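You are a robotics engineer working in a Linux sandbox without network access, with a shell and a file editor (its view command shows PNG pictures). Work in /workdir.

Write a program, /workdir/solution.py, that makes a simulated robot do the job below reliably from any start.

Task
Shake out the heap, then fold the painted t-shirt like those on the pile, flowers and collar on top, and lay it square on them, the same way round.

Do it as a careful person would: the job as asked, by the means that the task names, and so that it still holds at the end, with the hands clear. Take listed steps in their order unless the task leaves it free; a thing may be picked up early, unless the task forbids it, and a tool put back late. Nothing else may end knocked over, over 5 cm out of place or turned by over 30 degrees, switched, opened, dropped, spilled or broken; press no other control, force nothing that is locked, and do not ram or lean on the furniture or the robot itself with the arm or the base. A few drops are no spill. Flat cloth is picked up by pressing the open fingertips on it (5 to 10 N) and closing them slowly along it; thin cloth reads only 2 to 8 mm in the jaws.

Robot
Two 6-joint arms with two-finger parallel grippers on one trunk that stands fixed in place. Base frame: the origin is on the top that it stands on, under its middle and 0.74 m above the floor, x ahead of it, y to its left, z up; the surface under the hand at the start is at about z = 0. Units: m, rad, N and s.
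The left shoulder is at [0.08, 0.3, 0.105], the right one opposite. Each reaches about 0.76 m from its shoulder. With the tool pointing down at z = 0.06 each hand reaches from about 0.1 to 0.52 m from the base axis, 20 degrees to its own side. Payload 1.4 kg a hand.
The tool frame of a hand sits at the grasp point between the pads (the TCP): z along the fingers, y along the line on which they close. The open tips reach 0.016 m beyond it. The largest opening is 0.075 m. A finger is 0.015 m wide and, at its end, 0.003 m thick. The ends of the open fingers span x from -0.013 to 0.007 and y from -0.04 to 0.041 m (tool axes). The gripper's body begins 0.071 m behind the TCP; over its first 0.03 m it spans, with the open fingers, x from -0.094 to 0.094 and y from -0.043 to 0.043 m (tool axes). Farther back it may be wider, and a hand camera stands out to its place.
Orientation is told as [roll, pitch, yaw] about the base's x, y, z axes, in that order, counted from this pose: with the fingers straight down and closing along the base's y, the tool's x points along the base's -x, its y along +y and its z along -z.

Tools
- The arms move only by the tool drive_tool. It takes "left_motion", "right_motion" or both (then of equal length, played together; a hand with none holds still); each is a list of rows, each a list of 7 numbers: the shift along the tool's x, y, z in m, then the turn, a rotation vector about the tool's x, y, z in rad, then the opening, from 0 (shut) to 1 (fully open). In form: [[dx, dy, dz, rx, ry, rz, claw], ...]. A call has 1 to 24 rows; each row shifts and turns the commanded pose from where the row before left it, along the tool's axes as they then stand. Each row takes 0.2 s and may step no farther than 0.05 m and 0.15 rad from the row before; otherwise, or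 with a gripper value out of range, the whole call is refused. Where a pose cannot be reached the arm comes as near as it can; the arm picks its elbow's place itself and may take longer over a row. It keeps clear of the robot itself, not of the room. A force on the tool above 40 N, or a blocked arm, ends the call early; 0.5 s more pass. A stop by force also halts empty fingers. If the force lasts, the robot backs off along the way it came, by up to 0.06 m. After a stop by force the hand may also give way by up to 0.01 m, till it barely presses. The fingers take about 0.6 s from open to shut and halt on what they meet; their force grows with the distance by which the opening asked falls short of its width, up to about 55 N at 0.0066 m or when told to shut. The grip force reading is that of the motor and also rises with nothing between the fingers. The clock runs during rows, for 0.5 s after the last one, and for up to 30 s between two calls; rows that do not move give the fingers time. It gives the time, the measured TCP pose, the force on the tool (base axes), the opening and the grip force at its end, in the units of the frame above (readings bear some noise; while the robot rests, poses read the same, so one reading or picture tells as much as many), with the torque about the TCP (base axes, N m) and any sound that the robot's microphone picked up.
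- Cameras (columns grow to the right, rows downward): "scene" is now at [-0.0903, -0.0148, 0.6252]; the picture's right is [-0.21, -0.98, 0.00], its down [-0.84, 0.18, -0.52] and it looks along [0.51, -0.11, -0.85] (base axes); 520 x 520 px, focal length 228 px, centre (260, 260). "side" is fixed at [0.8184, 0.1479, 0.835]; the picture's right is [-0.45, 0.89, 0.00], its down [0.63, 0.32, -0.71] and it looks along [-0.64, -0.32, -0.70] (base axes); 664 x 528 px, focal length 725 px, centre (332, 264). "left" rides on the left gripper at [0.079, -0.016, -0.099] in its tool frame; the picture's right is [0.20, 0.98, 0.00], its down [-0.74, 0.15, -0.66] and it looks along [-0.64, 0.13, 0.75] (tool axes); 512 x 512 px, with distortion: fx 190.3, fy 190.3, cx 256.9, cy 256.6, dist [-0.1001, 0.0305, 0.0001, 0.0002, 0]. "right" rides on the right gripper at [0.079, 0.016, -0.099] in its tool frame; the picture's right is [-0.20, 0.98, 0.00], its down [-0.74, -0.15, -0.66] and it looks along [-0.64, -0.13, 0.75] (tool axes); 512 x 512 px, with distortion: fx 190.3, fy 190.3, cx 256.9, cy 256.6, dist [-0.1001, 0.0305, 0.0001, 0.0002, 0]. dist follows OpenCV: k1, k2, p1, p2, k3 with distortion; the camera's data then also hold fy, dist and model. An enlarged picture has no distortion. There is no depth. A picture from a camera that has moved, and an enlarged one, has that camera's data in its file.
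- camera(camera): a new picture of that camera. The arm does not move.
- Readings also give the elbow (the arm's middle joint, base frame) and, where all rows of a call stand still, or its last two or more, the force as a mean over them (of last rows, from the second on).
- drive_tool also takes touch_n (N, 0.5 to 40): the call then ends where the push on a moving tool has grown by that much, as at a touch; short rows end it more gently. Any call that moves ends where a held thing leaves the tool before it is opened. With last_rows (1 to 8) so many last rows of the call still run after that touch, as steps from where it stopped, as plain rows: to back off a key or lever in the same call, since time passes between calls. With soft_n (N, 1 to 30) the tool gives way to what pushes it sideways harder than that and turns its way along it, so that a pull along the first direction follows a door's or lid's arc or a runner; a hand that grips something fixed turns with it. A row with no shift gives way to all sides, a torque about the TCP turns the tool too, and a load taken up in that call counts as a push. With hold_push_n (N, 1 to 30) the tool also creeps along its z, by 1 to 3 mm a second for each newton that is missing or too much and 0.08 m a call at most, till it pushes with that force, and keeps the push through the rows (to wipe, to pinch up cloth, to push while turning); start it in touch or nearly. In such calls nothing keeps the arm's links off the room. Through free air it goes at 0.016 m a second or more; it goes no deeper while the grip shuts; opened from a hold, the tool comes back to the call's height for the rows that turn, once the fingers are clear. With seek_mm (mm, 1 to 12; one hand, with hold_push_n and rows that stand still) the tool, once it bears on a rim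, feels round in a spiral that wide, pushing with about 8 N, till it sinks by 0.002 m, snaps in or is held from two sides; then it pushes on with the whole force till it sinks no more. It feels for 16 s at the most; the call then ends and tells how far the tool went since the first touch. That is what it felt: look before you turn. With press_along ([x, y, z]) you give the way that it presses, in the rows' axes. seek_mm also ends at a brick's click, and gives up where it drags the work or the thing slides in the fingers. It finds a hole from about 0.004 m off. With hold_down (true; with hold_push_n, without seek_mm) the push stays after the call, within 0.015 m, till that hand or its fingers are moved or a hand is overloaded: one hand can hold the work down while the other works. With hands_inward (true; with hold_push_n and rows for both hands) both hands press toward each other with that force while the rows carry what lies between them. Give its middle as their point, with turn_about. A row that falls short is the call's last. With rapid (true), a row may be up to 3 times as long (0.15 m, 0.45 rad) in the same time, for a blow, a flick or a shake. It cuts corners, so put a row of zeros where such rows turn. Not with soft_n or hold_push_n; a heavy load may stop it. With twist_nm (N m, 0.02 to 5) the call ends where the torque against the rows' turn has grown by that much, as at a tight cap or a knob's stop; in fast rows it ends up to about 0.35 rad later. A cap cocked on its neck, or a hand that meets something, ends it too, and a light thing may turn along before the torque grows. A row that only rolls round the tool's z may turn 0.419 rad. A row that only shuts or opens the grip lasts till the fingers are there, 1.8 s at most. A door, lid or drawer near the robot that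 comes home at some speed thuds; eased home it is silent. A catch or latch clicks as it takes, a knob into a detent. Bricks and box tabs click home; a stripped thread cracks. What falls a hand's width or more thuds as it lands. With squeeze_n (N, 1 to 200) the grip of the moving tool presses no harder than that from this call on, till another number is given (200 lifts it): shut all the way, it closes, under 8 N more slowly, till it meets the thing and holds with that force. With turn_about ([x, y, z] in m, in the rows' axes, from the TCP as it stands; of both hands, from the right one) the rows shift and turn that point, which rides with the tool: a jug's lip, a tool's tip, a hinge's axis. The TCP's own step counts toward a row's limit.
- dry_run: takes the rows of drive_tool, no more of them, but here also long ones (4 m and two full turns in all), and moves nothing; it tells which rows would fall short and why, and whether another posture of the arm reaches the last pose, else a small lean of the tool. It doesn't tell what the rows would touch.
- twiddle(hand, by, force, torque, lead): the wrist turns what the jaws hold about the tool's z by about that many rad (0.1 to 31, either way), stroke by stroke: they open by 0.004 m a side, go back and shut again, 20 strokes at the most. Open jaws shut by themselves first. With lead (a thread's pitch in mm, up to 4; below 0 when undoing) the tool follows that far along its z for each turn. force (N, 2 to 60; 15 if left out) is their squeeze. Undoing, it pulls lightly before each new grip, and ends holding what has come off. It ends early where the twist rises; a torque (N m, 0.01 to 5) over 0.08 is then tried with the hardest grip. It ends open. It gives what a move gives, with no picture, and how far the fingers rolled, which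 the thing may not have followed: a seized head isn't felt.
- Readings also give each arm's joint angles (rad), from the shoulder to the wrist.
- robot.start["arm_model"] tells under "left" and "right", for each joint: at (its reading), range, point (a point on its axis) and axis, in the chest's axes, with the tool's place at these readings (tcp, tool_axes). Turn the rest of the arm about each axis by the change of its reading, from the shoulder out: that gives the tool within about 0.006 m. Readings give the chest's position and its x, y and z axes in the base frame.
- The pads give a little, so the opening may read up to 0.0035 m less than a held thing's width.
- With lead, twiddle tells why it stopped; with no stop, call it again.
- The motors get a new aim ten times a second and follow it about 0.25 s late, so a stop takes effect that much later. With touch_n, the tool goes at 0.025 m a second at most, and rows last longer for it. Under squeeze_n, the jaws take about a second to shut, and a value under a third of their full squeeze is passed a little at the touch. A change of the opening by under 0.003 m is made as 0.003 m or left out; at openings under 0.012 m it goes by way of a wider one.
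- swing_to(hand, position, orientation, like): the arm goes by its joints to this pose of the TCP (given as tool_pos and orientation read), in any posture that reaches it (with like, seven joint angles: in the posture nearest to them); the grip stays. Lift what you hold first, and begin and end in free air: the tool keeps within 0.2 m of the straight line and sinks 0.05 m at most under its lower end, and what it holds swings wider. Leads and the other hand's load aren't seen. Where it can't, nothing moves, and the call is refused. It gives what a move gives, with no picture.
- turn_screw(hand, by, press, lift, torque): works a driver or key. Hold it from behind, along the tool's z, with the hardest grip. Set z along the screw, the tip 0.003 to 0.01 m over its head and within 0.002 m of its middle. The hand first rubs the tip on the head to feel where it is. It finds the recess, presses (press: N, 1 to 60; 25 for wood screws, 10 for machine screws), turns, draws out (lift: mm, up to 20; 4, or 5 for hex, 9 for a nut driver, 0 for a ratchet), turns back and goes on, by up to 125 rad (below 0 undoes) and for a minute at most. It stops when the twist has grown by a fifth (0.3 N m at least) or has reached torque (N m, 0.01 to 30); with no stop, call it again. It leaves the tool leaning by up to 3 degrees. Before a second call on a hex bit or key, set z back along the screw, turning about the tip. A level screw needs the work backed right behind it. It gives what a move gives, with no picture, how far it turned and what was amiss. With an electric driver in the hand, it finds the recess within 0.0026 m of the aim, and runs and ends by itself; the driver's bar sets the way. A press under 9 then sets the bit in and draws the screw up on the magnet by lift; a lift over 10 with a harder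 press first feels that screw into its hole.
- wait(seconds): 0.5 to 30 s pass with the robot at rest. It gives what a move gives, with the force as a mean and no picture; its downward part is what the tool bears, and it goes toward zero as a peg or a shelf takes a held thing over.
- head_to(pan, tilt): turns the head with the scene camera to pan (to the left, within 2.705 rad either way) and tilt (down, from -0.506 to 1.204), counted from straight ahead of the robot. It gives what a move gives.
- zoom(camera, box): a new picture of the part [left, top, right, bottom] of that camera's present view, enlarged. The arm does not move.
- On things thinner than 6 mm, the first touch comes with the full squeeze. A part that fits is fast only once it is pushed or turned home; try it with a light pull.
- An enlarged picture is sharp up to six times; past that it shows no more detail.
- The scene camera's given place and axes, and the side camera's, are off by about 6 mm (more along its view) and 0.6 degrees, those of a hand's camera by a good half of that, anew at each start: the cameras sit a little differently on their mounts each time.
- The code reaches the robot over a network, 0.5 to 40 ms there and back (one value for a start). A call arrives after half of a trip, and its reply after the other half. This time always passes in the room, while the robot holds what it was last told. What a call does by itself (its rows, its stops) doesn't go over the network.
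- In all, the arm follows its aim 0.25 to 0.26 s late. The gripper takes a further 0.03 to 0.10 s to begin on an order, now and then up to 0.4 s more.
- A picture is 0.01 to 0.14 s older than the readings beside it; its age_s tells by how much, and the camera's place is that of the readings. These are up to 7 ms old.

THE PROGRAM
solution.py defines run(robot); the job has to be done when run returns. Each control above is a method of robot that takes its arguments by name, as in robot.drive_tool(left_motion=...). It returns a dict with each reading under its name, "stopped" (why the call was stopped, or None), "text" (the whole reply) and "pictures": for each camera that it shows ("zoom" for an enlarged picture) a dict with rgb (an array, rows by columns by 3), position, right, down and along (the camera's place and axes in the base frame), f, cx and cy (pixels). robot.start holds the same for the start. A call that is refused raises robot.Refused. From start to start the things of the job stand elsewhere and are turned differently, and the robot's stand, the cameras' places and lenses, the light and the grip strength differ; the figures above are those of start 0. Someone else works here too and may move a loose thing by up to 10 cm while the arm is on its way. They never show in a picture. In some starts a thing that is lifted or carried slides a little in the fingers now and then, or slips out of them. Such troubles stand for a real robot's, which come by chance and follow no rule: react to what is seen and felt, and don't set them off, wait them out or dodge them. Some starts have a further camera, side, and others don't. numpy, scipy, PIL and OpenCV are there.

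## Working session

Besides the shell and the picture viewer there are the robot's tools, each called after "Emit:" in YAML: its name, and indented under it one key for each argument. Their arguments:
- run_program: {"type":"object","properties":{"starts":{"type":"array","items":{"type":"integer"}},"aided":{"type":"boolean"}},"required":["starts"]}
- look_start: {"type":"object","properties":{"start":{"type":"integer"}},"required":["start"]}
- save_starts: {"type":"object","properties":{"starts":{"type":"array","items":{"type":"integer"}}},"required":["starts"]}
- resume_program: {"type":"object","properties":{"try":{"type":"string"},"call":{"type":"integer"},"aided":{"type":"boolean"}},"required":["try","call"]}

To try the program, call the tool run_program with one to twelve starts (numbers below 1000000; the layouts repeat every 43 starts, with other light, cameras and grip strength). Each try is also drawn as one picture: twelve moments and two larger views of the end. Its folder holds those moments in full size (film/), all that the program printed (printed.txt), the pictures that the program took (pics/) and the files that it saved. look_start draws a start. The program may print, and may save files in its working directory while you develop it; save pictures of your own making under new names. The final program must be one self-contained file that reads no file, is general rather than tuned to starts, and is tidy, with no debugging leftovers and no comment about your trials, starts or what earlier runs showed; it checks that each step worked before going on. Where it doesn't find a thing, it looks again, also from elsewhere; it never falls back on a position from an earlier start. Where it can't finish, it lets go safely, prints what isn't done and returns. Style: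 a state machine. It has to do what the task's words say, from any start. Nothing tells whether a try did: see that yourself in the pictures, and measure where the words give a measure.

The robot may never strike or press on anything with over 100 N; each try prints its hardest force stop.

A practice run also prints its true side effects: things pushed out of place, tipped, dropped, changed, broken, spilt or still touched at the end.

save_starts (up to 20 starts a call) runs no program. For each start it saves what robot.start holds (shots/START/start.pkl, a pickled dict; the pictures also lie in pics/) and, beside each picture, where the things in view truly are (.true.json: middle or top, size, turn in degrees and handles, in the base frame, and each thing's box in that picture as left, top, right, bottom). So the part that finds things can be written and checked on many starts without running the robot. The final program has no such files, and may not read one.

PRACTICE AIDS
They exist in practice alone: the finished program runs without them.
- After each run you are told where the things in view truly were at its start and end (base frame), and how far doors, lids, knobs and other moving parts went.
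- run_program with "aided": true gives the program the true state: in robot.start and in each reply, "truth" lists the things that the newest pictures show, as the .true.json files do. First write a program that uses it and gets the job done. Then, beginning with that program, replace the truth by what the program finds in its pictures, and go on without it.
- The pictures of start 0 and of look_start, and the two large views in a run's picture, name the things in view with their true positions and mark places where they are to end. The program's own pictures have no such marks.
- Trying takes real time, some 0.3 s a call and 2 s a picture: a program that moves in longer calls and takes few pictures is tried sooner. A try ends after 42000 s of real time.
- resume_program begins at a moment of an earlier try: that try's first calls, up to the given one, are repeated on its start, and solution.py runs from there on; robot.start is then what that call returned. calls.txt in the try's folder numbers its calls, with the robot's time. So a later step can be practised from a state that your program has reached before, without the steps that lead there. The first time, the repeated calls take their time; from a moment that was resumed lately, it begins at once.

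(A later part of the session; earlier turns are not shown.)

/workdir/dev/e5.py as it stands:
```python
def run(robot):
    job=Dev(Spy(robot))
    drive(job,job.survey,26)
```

```bash
cd /workdir/dev; ls; wc -l p1.py p2.py p3.py p4.py p5.py e3.py e5.py r.py; cat mk.sh
```

```text
a.txt
b.txt
bot.py
e1.py
e2.py
e3.py
e4.py
e5.py
e6.py
fake.py
fk.sh
fr.py
hook.py
kin.py
last2.sh
lg.sh
lib.py
lib0.py
m.png
m1.png
m2.png
mk.sh
mont.py
old_p3.txt
old_p3b.txt
old_p4.txt
old_p4b.txt
old_p4c.txt
old_p5_A.txt
old_p5_A2.txt
old_p5_A3.txt
old_p5_C.txt
old_p5b.txt
old_p5c.txt
ortho.py
osheet0.png
osheet1.png
osheet2.png
p1.py
p2.py
p3.py
p4.py
p5.py
r.py
rect.py
sheet.py
sheet0.png
sheet1.png
sheet2.png
st.py
sub.py
t1.py
t10.py
t11.py
t12.py
t13.py
t14.py
t15.py
t16.py
t17.py
t18.py
t19.py
t2.py
t20.py
t21.py
t22.py
t23.py
t24.py
t25.py
t26.py
t27.py
t28.py
t29.py
t3.py
t30.py
t31.py
t32.py
t33.py
t34.py
t35.py
t36.py
t37.py
t38.py
t39.py
t4.py
t40.py
t5.py
t6.py
t7.py
t8.py
t9.py
v.sh
z.py
  254 p1.py
  353 p2.py
  389 p3.py
  386 p4.py
  275 p5.py
  100 e3.py
    3 e5.py
    7 r.py
 1767 total
#!/bin/bash
cd /workdir/dev; cat p[0-9].py hook.py "$@" > ../solution.py; python3 -m py_compile ../solution.py && echo built
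```

```bash
cd /workdir/dev; cat p1.py
```

```text
"""Shake out a t-shirt, fold it like those on the pile and lay it on them."""
from collections import namedtuple
from contextlib import suppress

import cv2
import numpy as np
from scipy import ndimage
from scipy.optimize import least_squares
from scipy.spatial.distance import cdist
from scipy.spatial.transform import Rotation

HANDS = ("left", "right")
OTHER = {"left": "right", "right": "left"}
SIDE = {"left": 1.0, "right": -1.0}
UP = np.array([0.0, 0.0, 1.0])


class Setback(Exception):
    """A step did not work; the state machine looks again and decides anew."""


# ---------------------------------------------------------------- geometry

def unit(v):
    return np.asarray(v, float) / max(np.linalg.norm(v), 1e-9)


def norm(v):
    return np.linalg.norm(v, axis=-1)


def across(v):
    return np.stack([-v[..., 1], v[..., 0]], -1)


def heading(angle):
    return np.stack([np.cos(angle), np.sin(angle)], -1)


def bearing(v):
    return np.arctan2(v[..., 1], v[..., 0])


def spun(v, angle):
    return v * np.cos(angle)[..., None] + across(v) * np.sin(angle)[..., None]


def wrap(angle):
    return (angle + np.pi) % (2 * np.pi) - np.pi


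def at(xy, z):
    xy = np.asarray(xy, float)
    return np.stack(np.broadcast_arrays(xy[..., 0], xy[..., 1], z), -1)


def turn(axis, angle):
    """Rotation matrices about the x (0), y (1) or z (2) axis."""
    angle = np.asarray(angle, float)
    i, j = (axis + 1) % 3, (axis + 2) % 3
    m = np.zeros(angle.shape + (3, 3))
    m[..., axis, axis] = 1
    m[..., i, i] = m[..., j, j] = np.cos(angle)
    m[..., j, i] = np.sin(angle)
    m[..., i, j] = -np.sin(angle)
    return m


def rotvec(start, end):
    return Rotation.from_matrix(start.T @ end).as_rotvec()


# -------------------------------------------------------------- kinematics
# Poses are those of the point between the fingertips.

DOWN = np.diag([-1.0, 1.0, -1.0])
BASE = {"left": np.array([0.06, 0.3]), "right": np.array([0.06, -0.3])}
SHOULDER = (0.02, 0.105)
UPPER_ARM, FOREARM, FOREARM_BEND, WRIST = 0.264, 0.2522, 0.2402, 0.074
TIP = np.array([0.002, 0.0, 0.016])
WRIST_TO_TIP = np.array([0.044, 0.0, 0.1663]) + TIP
JOINT_LOW = np.array([-2.5, -1.536, 0.5, -1.536, -1.536, -2.059])
JOINT_HIGH = np.array([2.5, 2.059, 3.054, 1.536, 1.536, 2.059])
STIFFNESS = np.array([80.0, 80.0, 80.0, 10.0, 10.0, 10.0])
OPENING = 0.075


def inverse(hand, point, axes):
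    """Joint angles for one pose or a stack of them; a straight elbow if too far."""
    wrist = point - axes @ WRIST_TO_TIP
    dx, dy = wrist[..., 0] - BASE[hand][0], wrist[..., 1] - BASE[hand][1]
    swing = np.arctan2(dy, dx)
    m = turn(2, -swing) @ axes
    pitch = (np.arctan2(m[..., 0, 2], m[..., 2, 2]) + 1.2) % (2 * np.pi) - 1.2
    out = np.hypot(dx, dy) - SHOULDER[0] - WRIST * np.sin(pitch)
    up = wrist[..., 2] - SHOULDER[1] - WRIST * np.cos(pitch)
    bend = np.arccos(np.clip((out ** 2 + up ** 2 - UPPER_ARM ** 2 - FOREARM ** 2)
                             / (2 * UPPER_ARM * FOREARM), -1, 1))
    shoulder = np.arctan2(out, up) - np.arctan2(FOREARM * np.sin(bend), UPPER_ARM + FOREARM * np.cos(bend))
    elbow = bend + FOREARM_BEND
    return np.stack([swing, shoulder, elbow, pitch - shoulder - elbow,
                     -np.arcsin(np.clip(m[..., 1, 2], -1, 1)),
                     np.arctan2(m[..., 1, 0], m[..., 1, 1])], -1)


# Balls wrap each arm from foot to wrist and then the hand: motor, plate, camera stalk, camera, fingers and tips.
HAND = np.array([(-0.046, 0.0, -0.135, 0.036), *[(x, y, -0.092, 0.028) for x in (-0.075, -0.018) for y in (-0.025, 0.025)],
                 (0.035, -0.011, -0.128, 0.016), (0.085, -0.017, -0.125, 0.019), (-0.017, 0.0, -0.056, 0.037), (0.0, 0.0, -0.006, 0.012)])
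BALLS = np.r_[0.095, 0.046, 0.035, 0.065, 0.05, 0.05, 0.04, 0.05, 0.038, 0.04, HAND[:, 3]]
# The camera's pole and the plates that the arms stand on.
TRUNK = np.array([(0.0, 0.0, 0.02, 0.085), (-0.01, 0.0, 0.08, 0.065), (-0.025, 0.0, 0.16, 0.055), (-0.04, 0.0, 0.24, 0.04),
                  (-0.055, 0.0, 0.32, 0.035), (0.065, 0.225, 0.0, 0.07), (0.065, -0.225, 0.0, 0.07)])


def forward(hand, q):
    """Fingertip point, tool axes and the middles of the balls that wrap the arm from foot to tip."""
    swing = q[..., 0]

    def link(length, angle):
        return length * np.stack([np.sin(angle) * np.cos(swing), np.sin(angle) * np.sin(swing), np.cos(angle)], -1)

    fore = q[..., 1] + q[..., 2]
    pitch = fore + q[..., 3]
    axes = turn(2, swing) @ turn(1, pitch) @ turn(0, q[..., 4]) @ turn(2, q[..., 5])
    shoulder = at(BASE[hand], SHOULDER[1]) + link(SHOULDER[0], np.pi / 2 + 0 * swing)
    elbow = shoulder + link(UPPER_ARM, q[..., 1])
    hump = elbow + link(0.04, fore - np.pi / 2)
    end = elbow + link(FOREARM, fore - FOREARM_BEND)
    wrist = end + link(WRIST, pitch)
    tip = wrist + axes @ WRIST_TO_TIP
    balls = [at(BASE[hand], 0.02) + 0 * tip, shoulder, (2 * shoulder + elbow) / 3, (shoulder + 2 * elbow) / 3,
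             hump, (2 * hump + end) / 3, (hump + 2 * end) / 3, end, wrist, wrist + link(0.06, pitch - np.pi / 2)]
    return tip, axes, np.concatenate([np.stack(balls, -2), tip[..., None, :] + HAND[:, :3] * [1, SIDE[hand], 1] @ axes.swapaxes(-1, -2)], -2)


def gap(these, their_radii, those, radii):
    """The least gap between two sets of balls."""
    squares = (these ** 2).sum(-1)[..., None] + (those ** 2).sum(-1)[..., None, :] - 2 * these @ those.swapaxes(-1, -2)
    return (np.sqrt(np.abs(squares)) - (their_radii[:, None] + radii)).min((-1, -2))


def apart(left, right):
    """The least gap between the two arms in these poses."""
    balls = [forward(hand, inverse(hand, *pose))[2] for hand, pose in zip(HANDS, (left, right))]
    return gap(balls[0], BALLS, balls[1], BALLS)


def crowding(left, right):
    """Zero where the two arms keep well clear of each other, else a measure of how near they come."""
    return 1.5 * (0.026 - apart(left, right)).clip(0)


class Room:
    """The table top as four edges, and the walls that stand along some of them."""
    SHELF_DEPTH, SHELF_HEIGHT = 0.115, 0.435

    def __init__(self, normals, offsets, walled):
        self.normals, self.offsets, self.walled = normals, offsets, walled
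        self.hemmed_in = {hand: self.from_walls(BASE[hand]) < 0.25 for hand in HANDS}
        self.pile = None

    def from_walls(self, xy):
        return (self.offsets - xy @ self.normals.T)[..., self.walled].min(-1, initial=1.0)

    def inside(self, xy):
        """How far points lie inside the table's edges."""
        return (self.offsets - np.asarray(xy)[..., :2] @ self.normals.T).min(-1)

    def clearance(self, balls):
        """The least gap between the arm and a wall, or a shelf that the wall may carry."""
        apart = self.offsets[self.walled] - balls[..., 4:, :2] @ self.normals[self.walled].T
        beside, below = apart - self.SHELF_DEPTH, self.SHELF_HEIGHT - balls[..., 4:, 2:]
        shelf = np.where((beside > 0) & (below > 0), np.hypot(beside, below), np.maximum(beside, below))
        return (np.minimum(apart - 0.02, shelf) - BALLS[4:, None]).min((-1, -2), initial=1.0)

    def fault(self, hand, point, axes):
        """Zero where the arm can take a pose in safety, else a measure of what is amiss."""
        q = inverse(hand, point, axes)
        tip, _, balls = forward(hand, q)
        limits = np.maximum(JOINT_LOW + 0.05 - q, q - JOINT_HIGH + 0.05).clip(0).sum(-1)
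        limits += self.hemmed_in[hand] * (-q[..., 1]).clip(0)
        low = (BALLS[4:-1] - 0.005 + np.minimum(point[..., 2:], 0) - balls[..., 4:-1, 2]).clip(0).max(-1)
        if self.pile:
            low += (BALLS[7:-2] - self.pile.clearance(balls[..., 7:-2, :])).clip(0).max(-1)
        own = np.minimum(gap(balls[..., 7:, :], BALLS[7:], balls[..., :4, :], BALLS[:4]) - 0.02,
                         gap(balls[..., 4:, :], BALLS[4:], TRUNK[:, :3], TRUNK[:, 3]) - 0.005)
        outward = point[..., :2] - BASE[hand]
        folded = (0.07 - ((balls[..., 8, :2] - BASE[hand]) * outward).sum(-1) / (norm(outward) + 1e-6)).clip(0)
        return (folded + 0.3 * limits + (norm(tip - point) - 1e-4).clip(0) + low
                + 2 * (0.02 - self.clearance(balls)).clip(0) + (-own).clip(0) + (0.13 - norm(outward)).clip(0))

    def lean(self, hand, point, angles):
        """The attitude leant in or out as little as lets the arm reach the point, and the fault left."""
        angles = np.clip(angles, [-1.2, -1.3, -1.9], [2.2, 1.3, 1.9])
        if self.fault(hand, point, tool_axes(hand, point, angles)) == 0:
            return angles, 0.0
        options = np.tile(angles, (90, 1))
        options[:, 0] = np.linspace(-0.8, 2.0, 90)
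        faults = self.fault(hand, point, tool_axes(hand, point, options))
        best = np.argmin(faults * 200 + np.abs(options[:, 0] - angles[0]))
        return options[best], faults[best]

    def lean_along(self, hand, points, angles):
        """The attitudes along a way, leant smoothly in or out where reach and walls demand it."""
        if self.fault(hand, points, tool_axes(hand, points, angles))[1:].max() < 1e-3:
            return angles
        leans = np.arange(-20, 21) * 0.04
        options = angles[:, None] + leans[:, None] * [1, 0, 0]
        costs = 200 * self.fault(hand, points[:, None], tool_axes(hand, points[:, None], options)) + np.abs(leans)
        costs[0, leans != 0] = np.inf
        costs[-1] *= 20
        change = np.abs(leans[:, None] - leans)
        change = np.where(change < 0.13, 10 * change ** 2, np.inf)
        for i in range(1, len(costs)):
            costs[i] += (costs[i - 1] + change).min(1)
        picks = [costs[-1].argmin()]
        for row in costs[-2::-1]:
            picks.append((row + change[picks[-1]]).argmin())
        return options[np.arange(len(points)), picks[::-1]]


def tool_axes(hand, point, angles):
    """Tool axes from an attitude: outward tilt, sideways tilt and roll in the arm's own plane."""
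    angles = np.asarray(angles, float)
    return (turn(2, bearing(np.asarray(point)[..., :2] - BASE[hand])) @ turn(1, np.pi - angles[..., 0])
            @ turn(0, angles[..., 1]) @ turn(2, angles[..., 2]))


def attitude(hand, point, axes):
    m = turn(2, -bearing(np.asarray(point)[..., :2] - BASE[hand])) @ axes
    return np.stack([np.arctan2(m[..., 0, 2], -m[..., 2, 2]), -np.arcsin(np.clip(m[..., 1, 2], -1, 1)),
                     np.arctan2(m[..., 1, 0], m[..., 1, 1])], -1)


class Reach:
    """A table of how hard it is for each hand to bring its fingertips to a point."""
    LOW, STEP, SHAPE = np.array([-0.06, -0.57, 0.0]), np.array([0.025, 0.025, 0.06]), (33, 47, 12)

    def __init__(self, room):
        points = self.LOW + self.STEP * np.moveaxis(np.indices(self.SHAPE), 0, -1)
        self.costs = {}
        for hand in HANDS:
            costs = np.full(self.SHAPE, 10.0)
            for tilt in np.arange(-0.64, 1.9, 0.08):
                axes = tool_axes(hand, points, [tilt, 0, 0])
                awkward = 1.5 * (abs(tilt) - 0.3 - 4 * points[..., 2]).clip(0)
                hopeful = (costs > awkward) & (inverse(hand, points, axes)[..., 3] < JOINT_HIGH[3])
                faults = room.fault(hand, points[hopeful], axes[hopeful])
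                costs[hopeful] = np.minimum(costs[hopeful], awkward[hopeful] + 100 * faults)
            self.costs[hand] = costs

    def cost(self, hand, points):
        cells = np.moveaxis((points - self.LOW) / self.STEP, -1, 0)
        return ndimage.map_coordinates(self.costs[hand], cells.reshape(3, -1), order=1, cval=10).reshape(cells.shape[1:])
```

```bash
cd /workdir/dev; cat p2.py
```

```text
# ------------------------------------------------------------------ vision

class Grid:
    """A view from straight above: rows run against x, columns against y."""

    def __init__(self, x_range, y_range, step):
        self.step = step
        self.corner = np.array([x_range[1], y_range[1]])
        rows, cols = np.mgrid[:round((x_range[1] - x_range[0]) / step), :round((y_range[1] - y_range[0]) / step)]
        self.xy = self.corner - step * np.stack([rows, cols], -1)
        self.shape = rows.shape

    def cell(self, xy):
        return (self.corner - np.asarray(xy)[..., :2]) / self.step

    def sample(self, image, xy):
        cell = np.moveaxis(self.cell(xy), -1, 0)
        flat = ndimage.map_coordinates(image.astype(np.float32, copy=False), cell.reshape(2, -1), order=1, mode="nearest")
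        return flat.reshape(cell.shape[1:])

    def fill(self, polygon):
        mask = np.zeros(self.shape, np.uint8)
        cv2.fillPoly(mask, [np.round(self.cell(polygon)[:, ::-1] * 16).astype(np.int32)], 1, shift=4)
        return mask > 0

    def depth(self, mask):
        """Signed distance to the mask's rim, positive inside."""
        inner, outer = (cv2.distanceTransform(m.astype(np.uint8), cv2.DIST_L2, 5) for m in (mask, ~mask))
        return np.where(mask, inner - 0.5, 0.5 - outer).clip(-1e3, 1e3) * np.float32(self.step)

    def outline(self, mask):
        """The largest outer contour, counterclockwise from above."""
        contours = cv2.findContours(mask.astype(np.uint8), cv2.RETR_EXTERNAL, cv2.CHAIN_APPROX_NONE)[0]
        return self.corner - self.step * max(contours, key=cv2.contourArea)[:, 0, ::-1]

    def area(self, mask):
        return mask.sum() * self.step ** 2


def project(picture, points, error=np.zeros(6)):
    """Pixels of points; error is the turn and shift of the camera on its mount."""
    d = (points - picture["position"] - error[3:]) @ Rotation.from_rotvec(error[:3]).as_matrix()
    depth = np.maximum(d @ picture["along"], 1e-3)
    return np.stack([d @ picture["right"] / depth * picture["f"] + picture["cx"],
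                     d @ picture["down"] / depth * picture["f"] + picture["cy"]], -1)


def top_view(picture, grid, z=0.0, error=np.zeros(6)):
    """The picture laid on a level plane, and where on that plane it shows anything."""
    pixels = project(picture, np.dstack([grid.xy, np.full(grid.shape, z)]), error).astype(np.float32)
    height, width = picture["rgb"].shape[:2]
    seen = ((pixels > 0) & (pixels < [width - 1, height - 1])).all(-1)
    return cv2.remap(picture["rgb"], pixels, None, cv2.INTER_LINEAR, borderMode=cv2.BORDER_REPLICATE), seen


def hues(rgb, blur=1.0):
    """Blueness and greenness, which shade does not change."""
    red, green, blue = np.moveaxis(np.log(cv2.GaussianBlur(rgb.astype(np.float32), (0, 0), blur) + 8), -1, 0)
    return blue - red, green - (blue + red) / 2


def blobs(mask, least):
    """The connected parts of at least so many cells, the largest first."""
    count, labels, stats, _ = cv2.connectedComponentsWithStats(mask.astype(np.uint8))
    order = 1 + np.argsort(-stats[1:, cv2.CC_STAT_AREA])
    return [labels == i for i in order if stats[i, cv2.CC_STAT_AREA] >= least]


def morph(mask, operation, radius):
    kernel = cv2.getStructuringElement(cv2.MORPH_ELLIPSE, (2 * radius + 1, 2 * radius + 1))
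    return cv2.morphologyEx(mask.astype(np.uint8), operation, kernel) > 0


def find_table(picture):
    """The room around the table, and the blueness of the table top in this light."""
    grid = Grid((-0.6, 1.2), (-1.0, 1.0), 0.006)
    rgb, seen = top_view(picture, grid)
    blue, green = hues(rgb, 1.5)
    x, y = np.moveaxis(grid.xy, -1, 0)
    near = seen & (np.abs(x - 0.08) < 0.1) & (np.abs(y) < 0.18) & (blue < np.median(blue[seen]) + 0.15)
    near &= rgb[..., 1] > 0.7 * np.median(rgb[..., 1][near])
    table_blue = np.median(blue[near])
    blue, green = blue - table_blue, green - np.median(green[near])
    lit = seen & (rgb[..., 1] > 0.6 * np.median(rgb[..., 1][near])) & (blue < 0.12)
    votes = np.where((blue > -0.09) & (green > -0.028), 1.0, -1.0)[lit][::3]
    points = grid.xy[lit][::3]

    def rectangle(angle):
        normals = np.array([heading(angle + k * np.pi / 2) for k in range(4)])
        spans, offsets, steps = points @ normals.T, np.full(4, 0.3), np.arange(0, 1.2, 0.005)
        for k in list(range(4)) * 2:
            within = (np.delete(spans - offsets, k, 1) < 0).all(1)
            gain = np.cumsum(np.histogram(spans[within, k], steps, weights=votes[within])[0])
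            offsets[k] = steps[1 + np.argmax(gain)]
        return votes[(spans < offsets).all(1)].sum(), angle, normals, offsets

    rough = max(map(rectangle, np.radians(np.arange(0, 90, 5))), key=lambda r: r[0])[1]
    normals, offsets = max(map(rectangle, rough + np.radians(np.arange(-3, 3.1, 0.5))), key=lambda r: r[0])[2:]
    beyond = grid.xy @ normals.T - offsets
    walled = np.zeros(4, bool)
    for k in range(4):
        strip = (beyond[..., k] > 0.02) & (beyond[..., k] < 0.1) & (np.delete(beyond, k, -1) < 0).all(-1)
        floor = (blue[strip & seen] < -0.1).sum()
        shown = (strip & seen).sum()
        walled[k] = floor <= 0.15 * shown and (shown > 0.1 * strip.sum() or normals[k, 0] > -0.3)
    return Room(normals, offsets, walled), table_blue


def find_fingertip(picture, tip, pointing):
    """The pixel where the shut fingers end, as a sharp dark wedge near the given point; None if unclear."""
    expected = project(picture, tip)
    way = unit(expected - project(picture, tip - 0.05 * pointing))
    millimetre = np.array([way, across(way)]) * 0.001 * picture["f"] / norm(tip - picture["position"])
    pixels = expected + np.moveaxis(np.mgrid[-50:50:0.5, -50:50:0.5], 0, -1) @ millimetre
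    light = np.log(cv2.GaussianBlur(picture["rgb"].max(2).astype(np.float32), (0, 0), 1.5) + 8)
    light = cv2.remap(light, pixels.astype(np.float32), None, cv2.INTER_LINEAR, borderMode=cv2.BORDER_REPLICATE)

    def beside(ahead, aside):
        return light[44 + 2 * ahead:156 + 2 * ahead, 44 + 2 * aside:156 + 2 * aside]

    inside = np.max([beside(-1, 0), beside(-3, -1), beside(-3, 1), beside(-6, 0), beside(-12, 0), beside(-20, 0)], 0)
    ahead = np.min([beside(2, 0), beside(2, -4), beside(2, 4), beside(6, 0)], 0)
    flanks = np.min([beside(-2, -10), beside(-2, 10), beside(-7, -14), beside(-7, 14)], 0)
    contrast = np.minimum(ahead, flanks + 0.1) - inside
    if contrast.max() < 0.22:
        return None
    row, col = 44 + np.array(np.unravel_index(contrast.argmax(), contrast.shape))
    slope = np.gradient(light[row - 8:row - 3].mean(0))
    edges = col - 24 + np.argmin(slope[col - 24:col]), col + np.argmax(slope[col:col + 24])
    return pixels[row, sum(edges) // 2] if 8 < edges[1] - edges[0] < 30 else None


class Eye:
    """The scene camera, which looks at the table through enlarged pictures."""
    GRID = Grid((-0.16, 0.86), (-0.62, 0.62), 0.002)

    def __init__(self, robot):
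        self.robot = robot
        self.error = np.zeros(6)
        self.face(0.0, 0.98)
        self.room, self.table_blue = find_table(self.whole)

    def face(self, pan, tilt):
        self.robot.head_to(pan=pan, tilt=tilt)
        self.whole = self.robot.camera(camera="scene")["pictures"]["scene"]

    def close_up(self, points):
        """An enlarged picture that holds all the points."""
        pixels = project(self.whole, np.asarray(points), self.error)
        size = np.array(self.whole["rgb"].shape[1::-1])
        half = np.minimum(np.ptp(pixels, axis=0).max() / 2 + 2, size / 2)
        middle = np.clip((pixels.min(0) + pixels.max(0)) / 2, half, size - half)
        box = [float(v) for v in (*(middle - half), *(middle + half))]
        return self.robot.zoom(camera="scene", box=box)["pictures"]["zoom"]

    def uncovered(self, points, balls, radii):
        """By what angle points stand clear of the balls in the picture."""
        rays, rims = points - self.whole["position"], balls - self.whole["position"]
        cosines = (rays / norm(rays)[..., None]) @ (rims / norm(rims)[:, None]).T
        return (np.arccos(cosines.clip(-1, 1)) - radii / norm(rims)).min(-1)

    def view(self, middle=(0.33, 0.0), radius=0.5):
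        ring = [at(np.asarray(middle) + radius * heading(a), 0) for a in np.arange(12) * np.pi / 6]
        return View(self, self.close_up(ring))

    def sees_flowers(self, points):
        """Whether there is yellow paint about the points."""
        picture = self.close_up(points)
        columns, rows = project(picture, points, self.error).T
        blue, green = (ndimage.map_coordinates(hue, [rows, columns], order=1) for hue in hues(picture["rgb"]))
        blue -= self.table_blue
        return np.mean((blue < -0.25) & (green > 0.08)) > 0.01 and np.mean(blue > 0.47) > 0.3

    def onto_table(self, points):
        """Where raised points seem to lie on the table."""
        camera = self.whole["position"] + self.error[3:]
        return (camera + (points - camera) * camera[2] / (camera[2] - points[..., 2:]))[..., :2]

    def at_height(self, xy, z):
        """Where things at a height are that seem to lie on the table at xy."""
        camera = self.whole["position"] + self.error[3:]
        return camera[:2] + (xy - camera[:2]) * (1 - z / camera[2])


class View:
    """One picture laid on the table, split into cloth and painted flowers."""

    def __init__(self, eye, picture):
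        self.grid, self.picture = eye.GRID, picture
        self.rgb, self.seen = top_view(picture, self.grid, 0.0, eye.error)
        blue, green = hues(self.rgb, 0.7)
        blue -= eye.table_blue
        cloth = morph(self.seen & (blue > 0.47), cv2.MORPH_OPEN, 1)
        self.yellow = self.seen & (blue < -0.25) & (green > 0.08) & morph(cloth, cv2.MORPH_DILATE, 6)
        self.cloth = ndimage.binary_fill_holes(morph(cloth | self.yellow, cv2.MORPH_CLOSE, 2))


class Pile:
    """The folded shirts: a box whose own y axis points to the collar."""
    HEIGHT = 0.042

    def __init__(self, eye, view):
        self.eye = eye
        fits = []
        for part in blobs(view.cloth, 5000):
            flowers = eye.at_height(view.grid.xy[part & view.yellow], self.HEIGHT)
            if len(flowers) > 100:
                fits.append((*self.fit(view.grid, part), flowers))
        if not fits or min(fit[0] for fit in fits) > 0.007:
            raise Setback("the pile is not to be seen")
        _, (x, y, angle, width, length), flowers = min(fits, key=lambda fit: fit[0])
        if width > length:
            angle, width, length = angle + np.pi / 2, length, width
        self.middle, self.size = np.array([x, y]), np.array([width, length]) + 0.012
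        self.angle = angle + np.pi * ((flowers.mean(0) - self.middle) @ across(heading(angle)) > 0)
        self.flowers = (flowers[::len(flowers) // 80] - self.middle) @ self.axes

    @property
    def axes(self):
        return turn(2, self.angle)[:2, :2]

    def shadow(self, x, y, angle, width, length, heights=(0.022, 0.032)):
        """Where the box's eight corners seem to lie on the table."""
        corners = np.array([[1, 1], [-1, 1], [-1, -1], [1, -1]]) * [width / 2, length / 2] @ turn(2, angle)[:2, :2].T + [x, y]
        return np.vstack([self.eye.onto_table(at(corners, z)) for z in heights])

    def fit(self, grid, part):
        rim = grid.outline(part)[::3]
        (x, y), (width, length), degrees = cv2.minAreaRect(self.eye.at_height(rim, self.HEIGHT / 2).astype(np.float32))

        def misfit(box):
            ways = np.array([heading(box[2] + k * np.pi / 2) for k in range(4)])
            return (rim @ ways.T - (self.shadow(*box) @ ways.T).max(0)).max(1)

        box = least_squares(misfit, [x, y, np.radians(degrees), width, length], loss="cauchy", f_scale=0.002, max_nfev=25).x
        return np.abs(misfit(box)).mean(), box

    def follow(self, view):
        """Find the pile again by its flowers, in case it has been moved; gives the share of them that shows."""
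        yellow = cv2.GaussianBlur(view.yellow.astype(np.float32), (0, 0), 1.0)

        def shown(poses):
            flowers = poses[:, None, :2] + spun(self.flowers, poses[:, 2:])
            return view.grid.sample(yellow, self.eye.onto_table(at(flowers, self.HEIGHT))).mean(1)

        pose = np.r_[self.middle, self.angle]
        searches = [np.mgrid[-0.009:0.01:0.0015, -0.009:0.01:0.0015, -0.1:0.11:0.025]]
        if shown(pose[None])[0] < 0.55 and view.cloth[self.mask(view.grid, -0.015)].mean() < 0.98:
            searches.insert(0, np.mgrid[-0.128:0.13:0.008, -0.128:0.13:0.008, -0.6:0.61:0.15])
        for steps in searches:
            poses = pose + steps.reshape(3, -1).T
            shares = shown(poses)
            pose = poses[shares.argmax()]
        if shares.max() > 0.6:
            self.middle, self.angle = pose[:2], pose[2]
        return shares.max()

    def mask(self, grid, margin=0.007):
        points = self.shadow(*self.middle, self.angle, *(self.size + 2 * margin), (0.0, 0.036))
        return grid.fill(cv2.convexHull(points.astype(np.float32))[:, 0])

    def distance(self, xy):
        """How far points lie from the pile; below zero on it."""
        return (np.abs((np.asarray(xy)[..., :2] - self.middle) @ self.axes) - self.size / 2).max(-1)

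    def clearance(self, points):
        """How far points are from the pile with one more shirt on it."""
        return np.hypot(self.distance(points).clip(0), (points[..., 2] - self.HEIGHT - 0.025).clip(0))


class Lie:
    """How the shirt lies: its flat pattern, placed on the table and folded over along one line at most.

    The pattern's x runs across the shirt and its y from the hem up to the collar.
    """
    SPOTS = {"nape": (0.0, -0.015), "neck": (0.054, 0.0), "shoulder": (0.145, -0.032), "cuff": (0.25, -0.1),
             "undercuff": (0.2, -0.185), "armpit": (0.16, -0.165), "hem": (0.16, -0.43)}
    INWARD = {"shoulder": (-0.44, -0.9), "cuff": (-0.96, -0.27), "hem": (-0.71, 0.71)}
    OUTLINE = np.array([*SPOTS.values(), *[(-x, y) for x, y in SPOTS.values()][:0:-1]])
    GRID = Grid((-0.5, 0.5), (-0.7, 0.3), 0.004)
    DEPTH = GRID.depth(GRID.fill(OUTLINE)) - 0.002
    RIM = GRID.outline(DEPTH > 0)[::6]

    def __init__(self, sight):
        grid, rim, corners = sight.grid, sight.rim, sight.corners
        self.rim = sight.edge[np.linspace(0, len(sight.edge) - 1, 90).astype(int)]
        self.grid, self.depth = grid, grid.depth(sight.mask | sight.hidden)
        hull = cv2.approxPolyDP(cv2.convexHull(rim.astype(np.float32)), 0.008, True)[:, 0]
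        edges = np.roll(hull, -1, 0) - hull
        lines = [(bearing(-across(e)), (rim @ unit(-across(e))).max() - 0.004) for e in edges[np.argsort(-norm(edges))[:4]]]
        guesses = []
        for point, inward, _ in corners[:6]:
            for i in (3, 4, 6, -3, -4, -6):
                before, tip, after = self.OUTLINE[[i - 1, i, i + 1]]
                angle = bearing(inward) - bearing(unit(before - tip) + unit(after - tip))
                guesses += [(*(point - spun(tip, angle)), angle, *line) for line in [(0.0, 2.0), *lines]]
        fits = np.array(guesses or [(*rim[0], 0.0, 0.0, 2.0)])
        for count in (len(fits), len(fits), 60, 60, 20, 20, 20, 8, 8, 8, 8, 8):
            gaps = self.gaps(fits[:count, None] + 0.003 * np.eye(6, 5, -1))
            slopes = (gaps[:, 1:] - gaps[:, :1]) / 0.003
            weighted = slopes / (1 + (gaps[:, :1] / (0.03 if count > 20 else 0.008)) ** 2)
            fits = fits[:count] - np.linalg.solve(weighted @ slopes.swapaxes(1, 2) + np.diag([0.3, 0.3, 0.02, 0.02, 0.3]),
                                                  weighted @ gaps[:, 0, :, None])[..., 0]
            misfits = np.abs(self.gaps(fits)).clip(0, 0.04).mean(-1)
            fits = fits[np.argsort(misfits)]
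        self.fit, self.misfit = fits[0], misfits.min()

    @staticmethod
    def beyond(fit, xy):
        """How far points of the table lie beyond the fold, and their mirror images."""
        normal = heading(fit[..., 3:4])
        over = (xy * normal).sum(-1) - fit[..., 4:5]
        return over, xy - 2 * over[..., None] * normal

    @classmethod
    def placed(cls, fit, points):
        """Where points of the pattern lie on the table."""
        xy = spun(points, fit[..., 2:3]) + fit[..., None, :2]
        over, mirrored = cls.beyond(fit, xy)
        return np.where(over[..., None] > 0, mirrored, xy)

    @classmethod
    def within(cls, fit, xy):
        """How deep points of the table lie in the unfolded pattern."""
        return cls.GRID.sample(cls.DEPTH, spun(xy - fit[..., None, :2], -fit[..., 2:3]))

    def gaps(self, fit):
        """How far the seen outline is from the model's, and the model's rim outside the seen cloth."""
        over, mirrored = self.beyond(fit, self.rim)
        inside = np.minimum(np.maximum(self.within(fit, self.rim), self.within(fit, mirrored)), -over)
        return np.concatenate([inside, self.grid.sample(self.depth, self.placed(fit, self.RIM)).clip(None, 0)], -1)

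    def unfolded(self, point):
        return spun(point, self.fit[2]) + self.fit[:2]

    def turned_over(self, point):
        return self.beyond(self.fit, self.unfolded(point)[None])[0][0] > 0

    def lies_free(self, point):
        """Whether a point of the pattern has no other layer over or under it."""
        over, mirrored = self.beyond(self.fit, self.unfolded(point)[None])
        return abs(over[0]) < 0.05 or self.within(self.fit, mirrored)[0] < -0.012

    def side_fold(self):
        """The side (1 or -1) that is folded over about as far as on the pile, or None."""
        normal = heading(self.fit[3] - self.fit[2])
        offset = self.fit[4] - heading(self.fit[3]) @ self.fit[:2]
        if abs(normal[0]) < 0.9:
            return None
        places = (offset - normal[1] * np.array([0.0, -0.43])) / normal[0]
        return np.sign(places[0]) if np.abs(np.abs(places) - 0.092).max() < 0.03 else None
```

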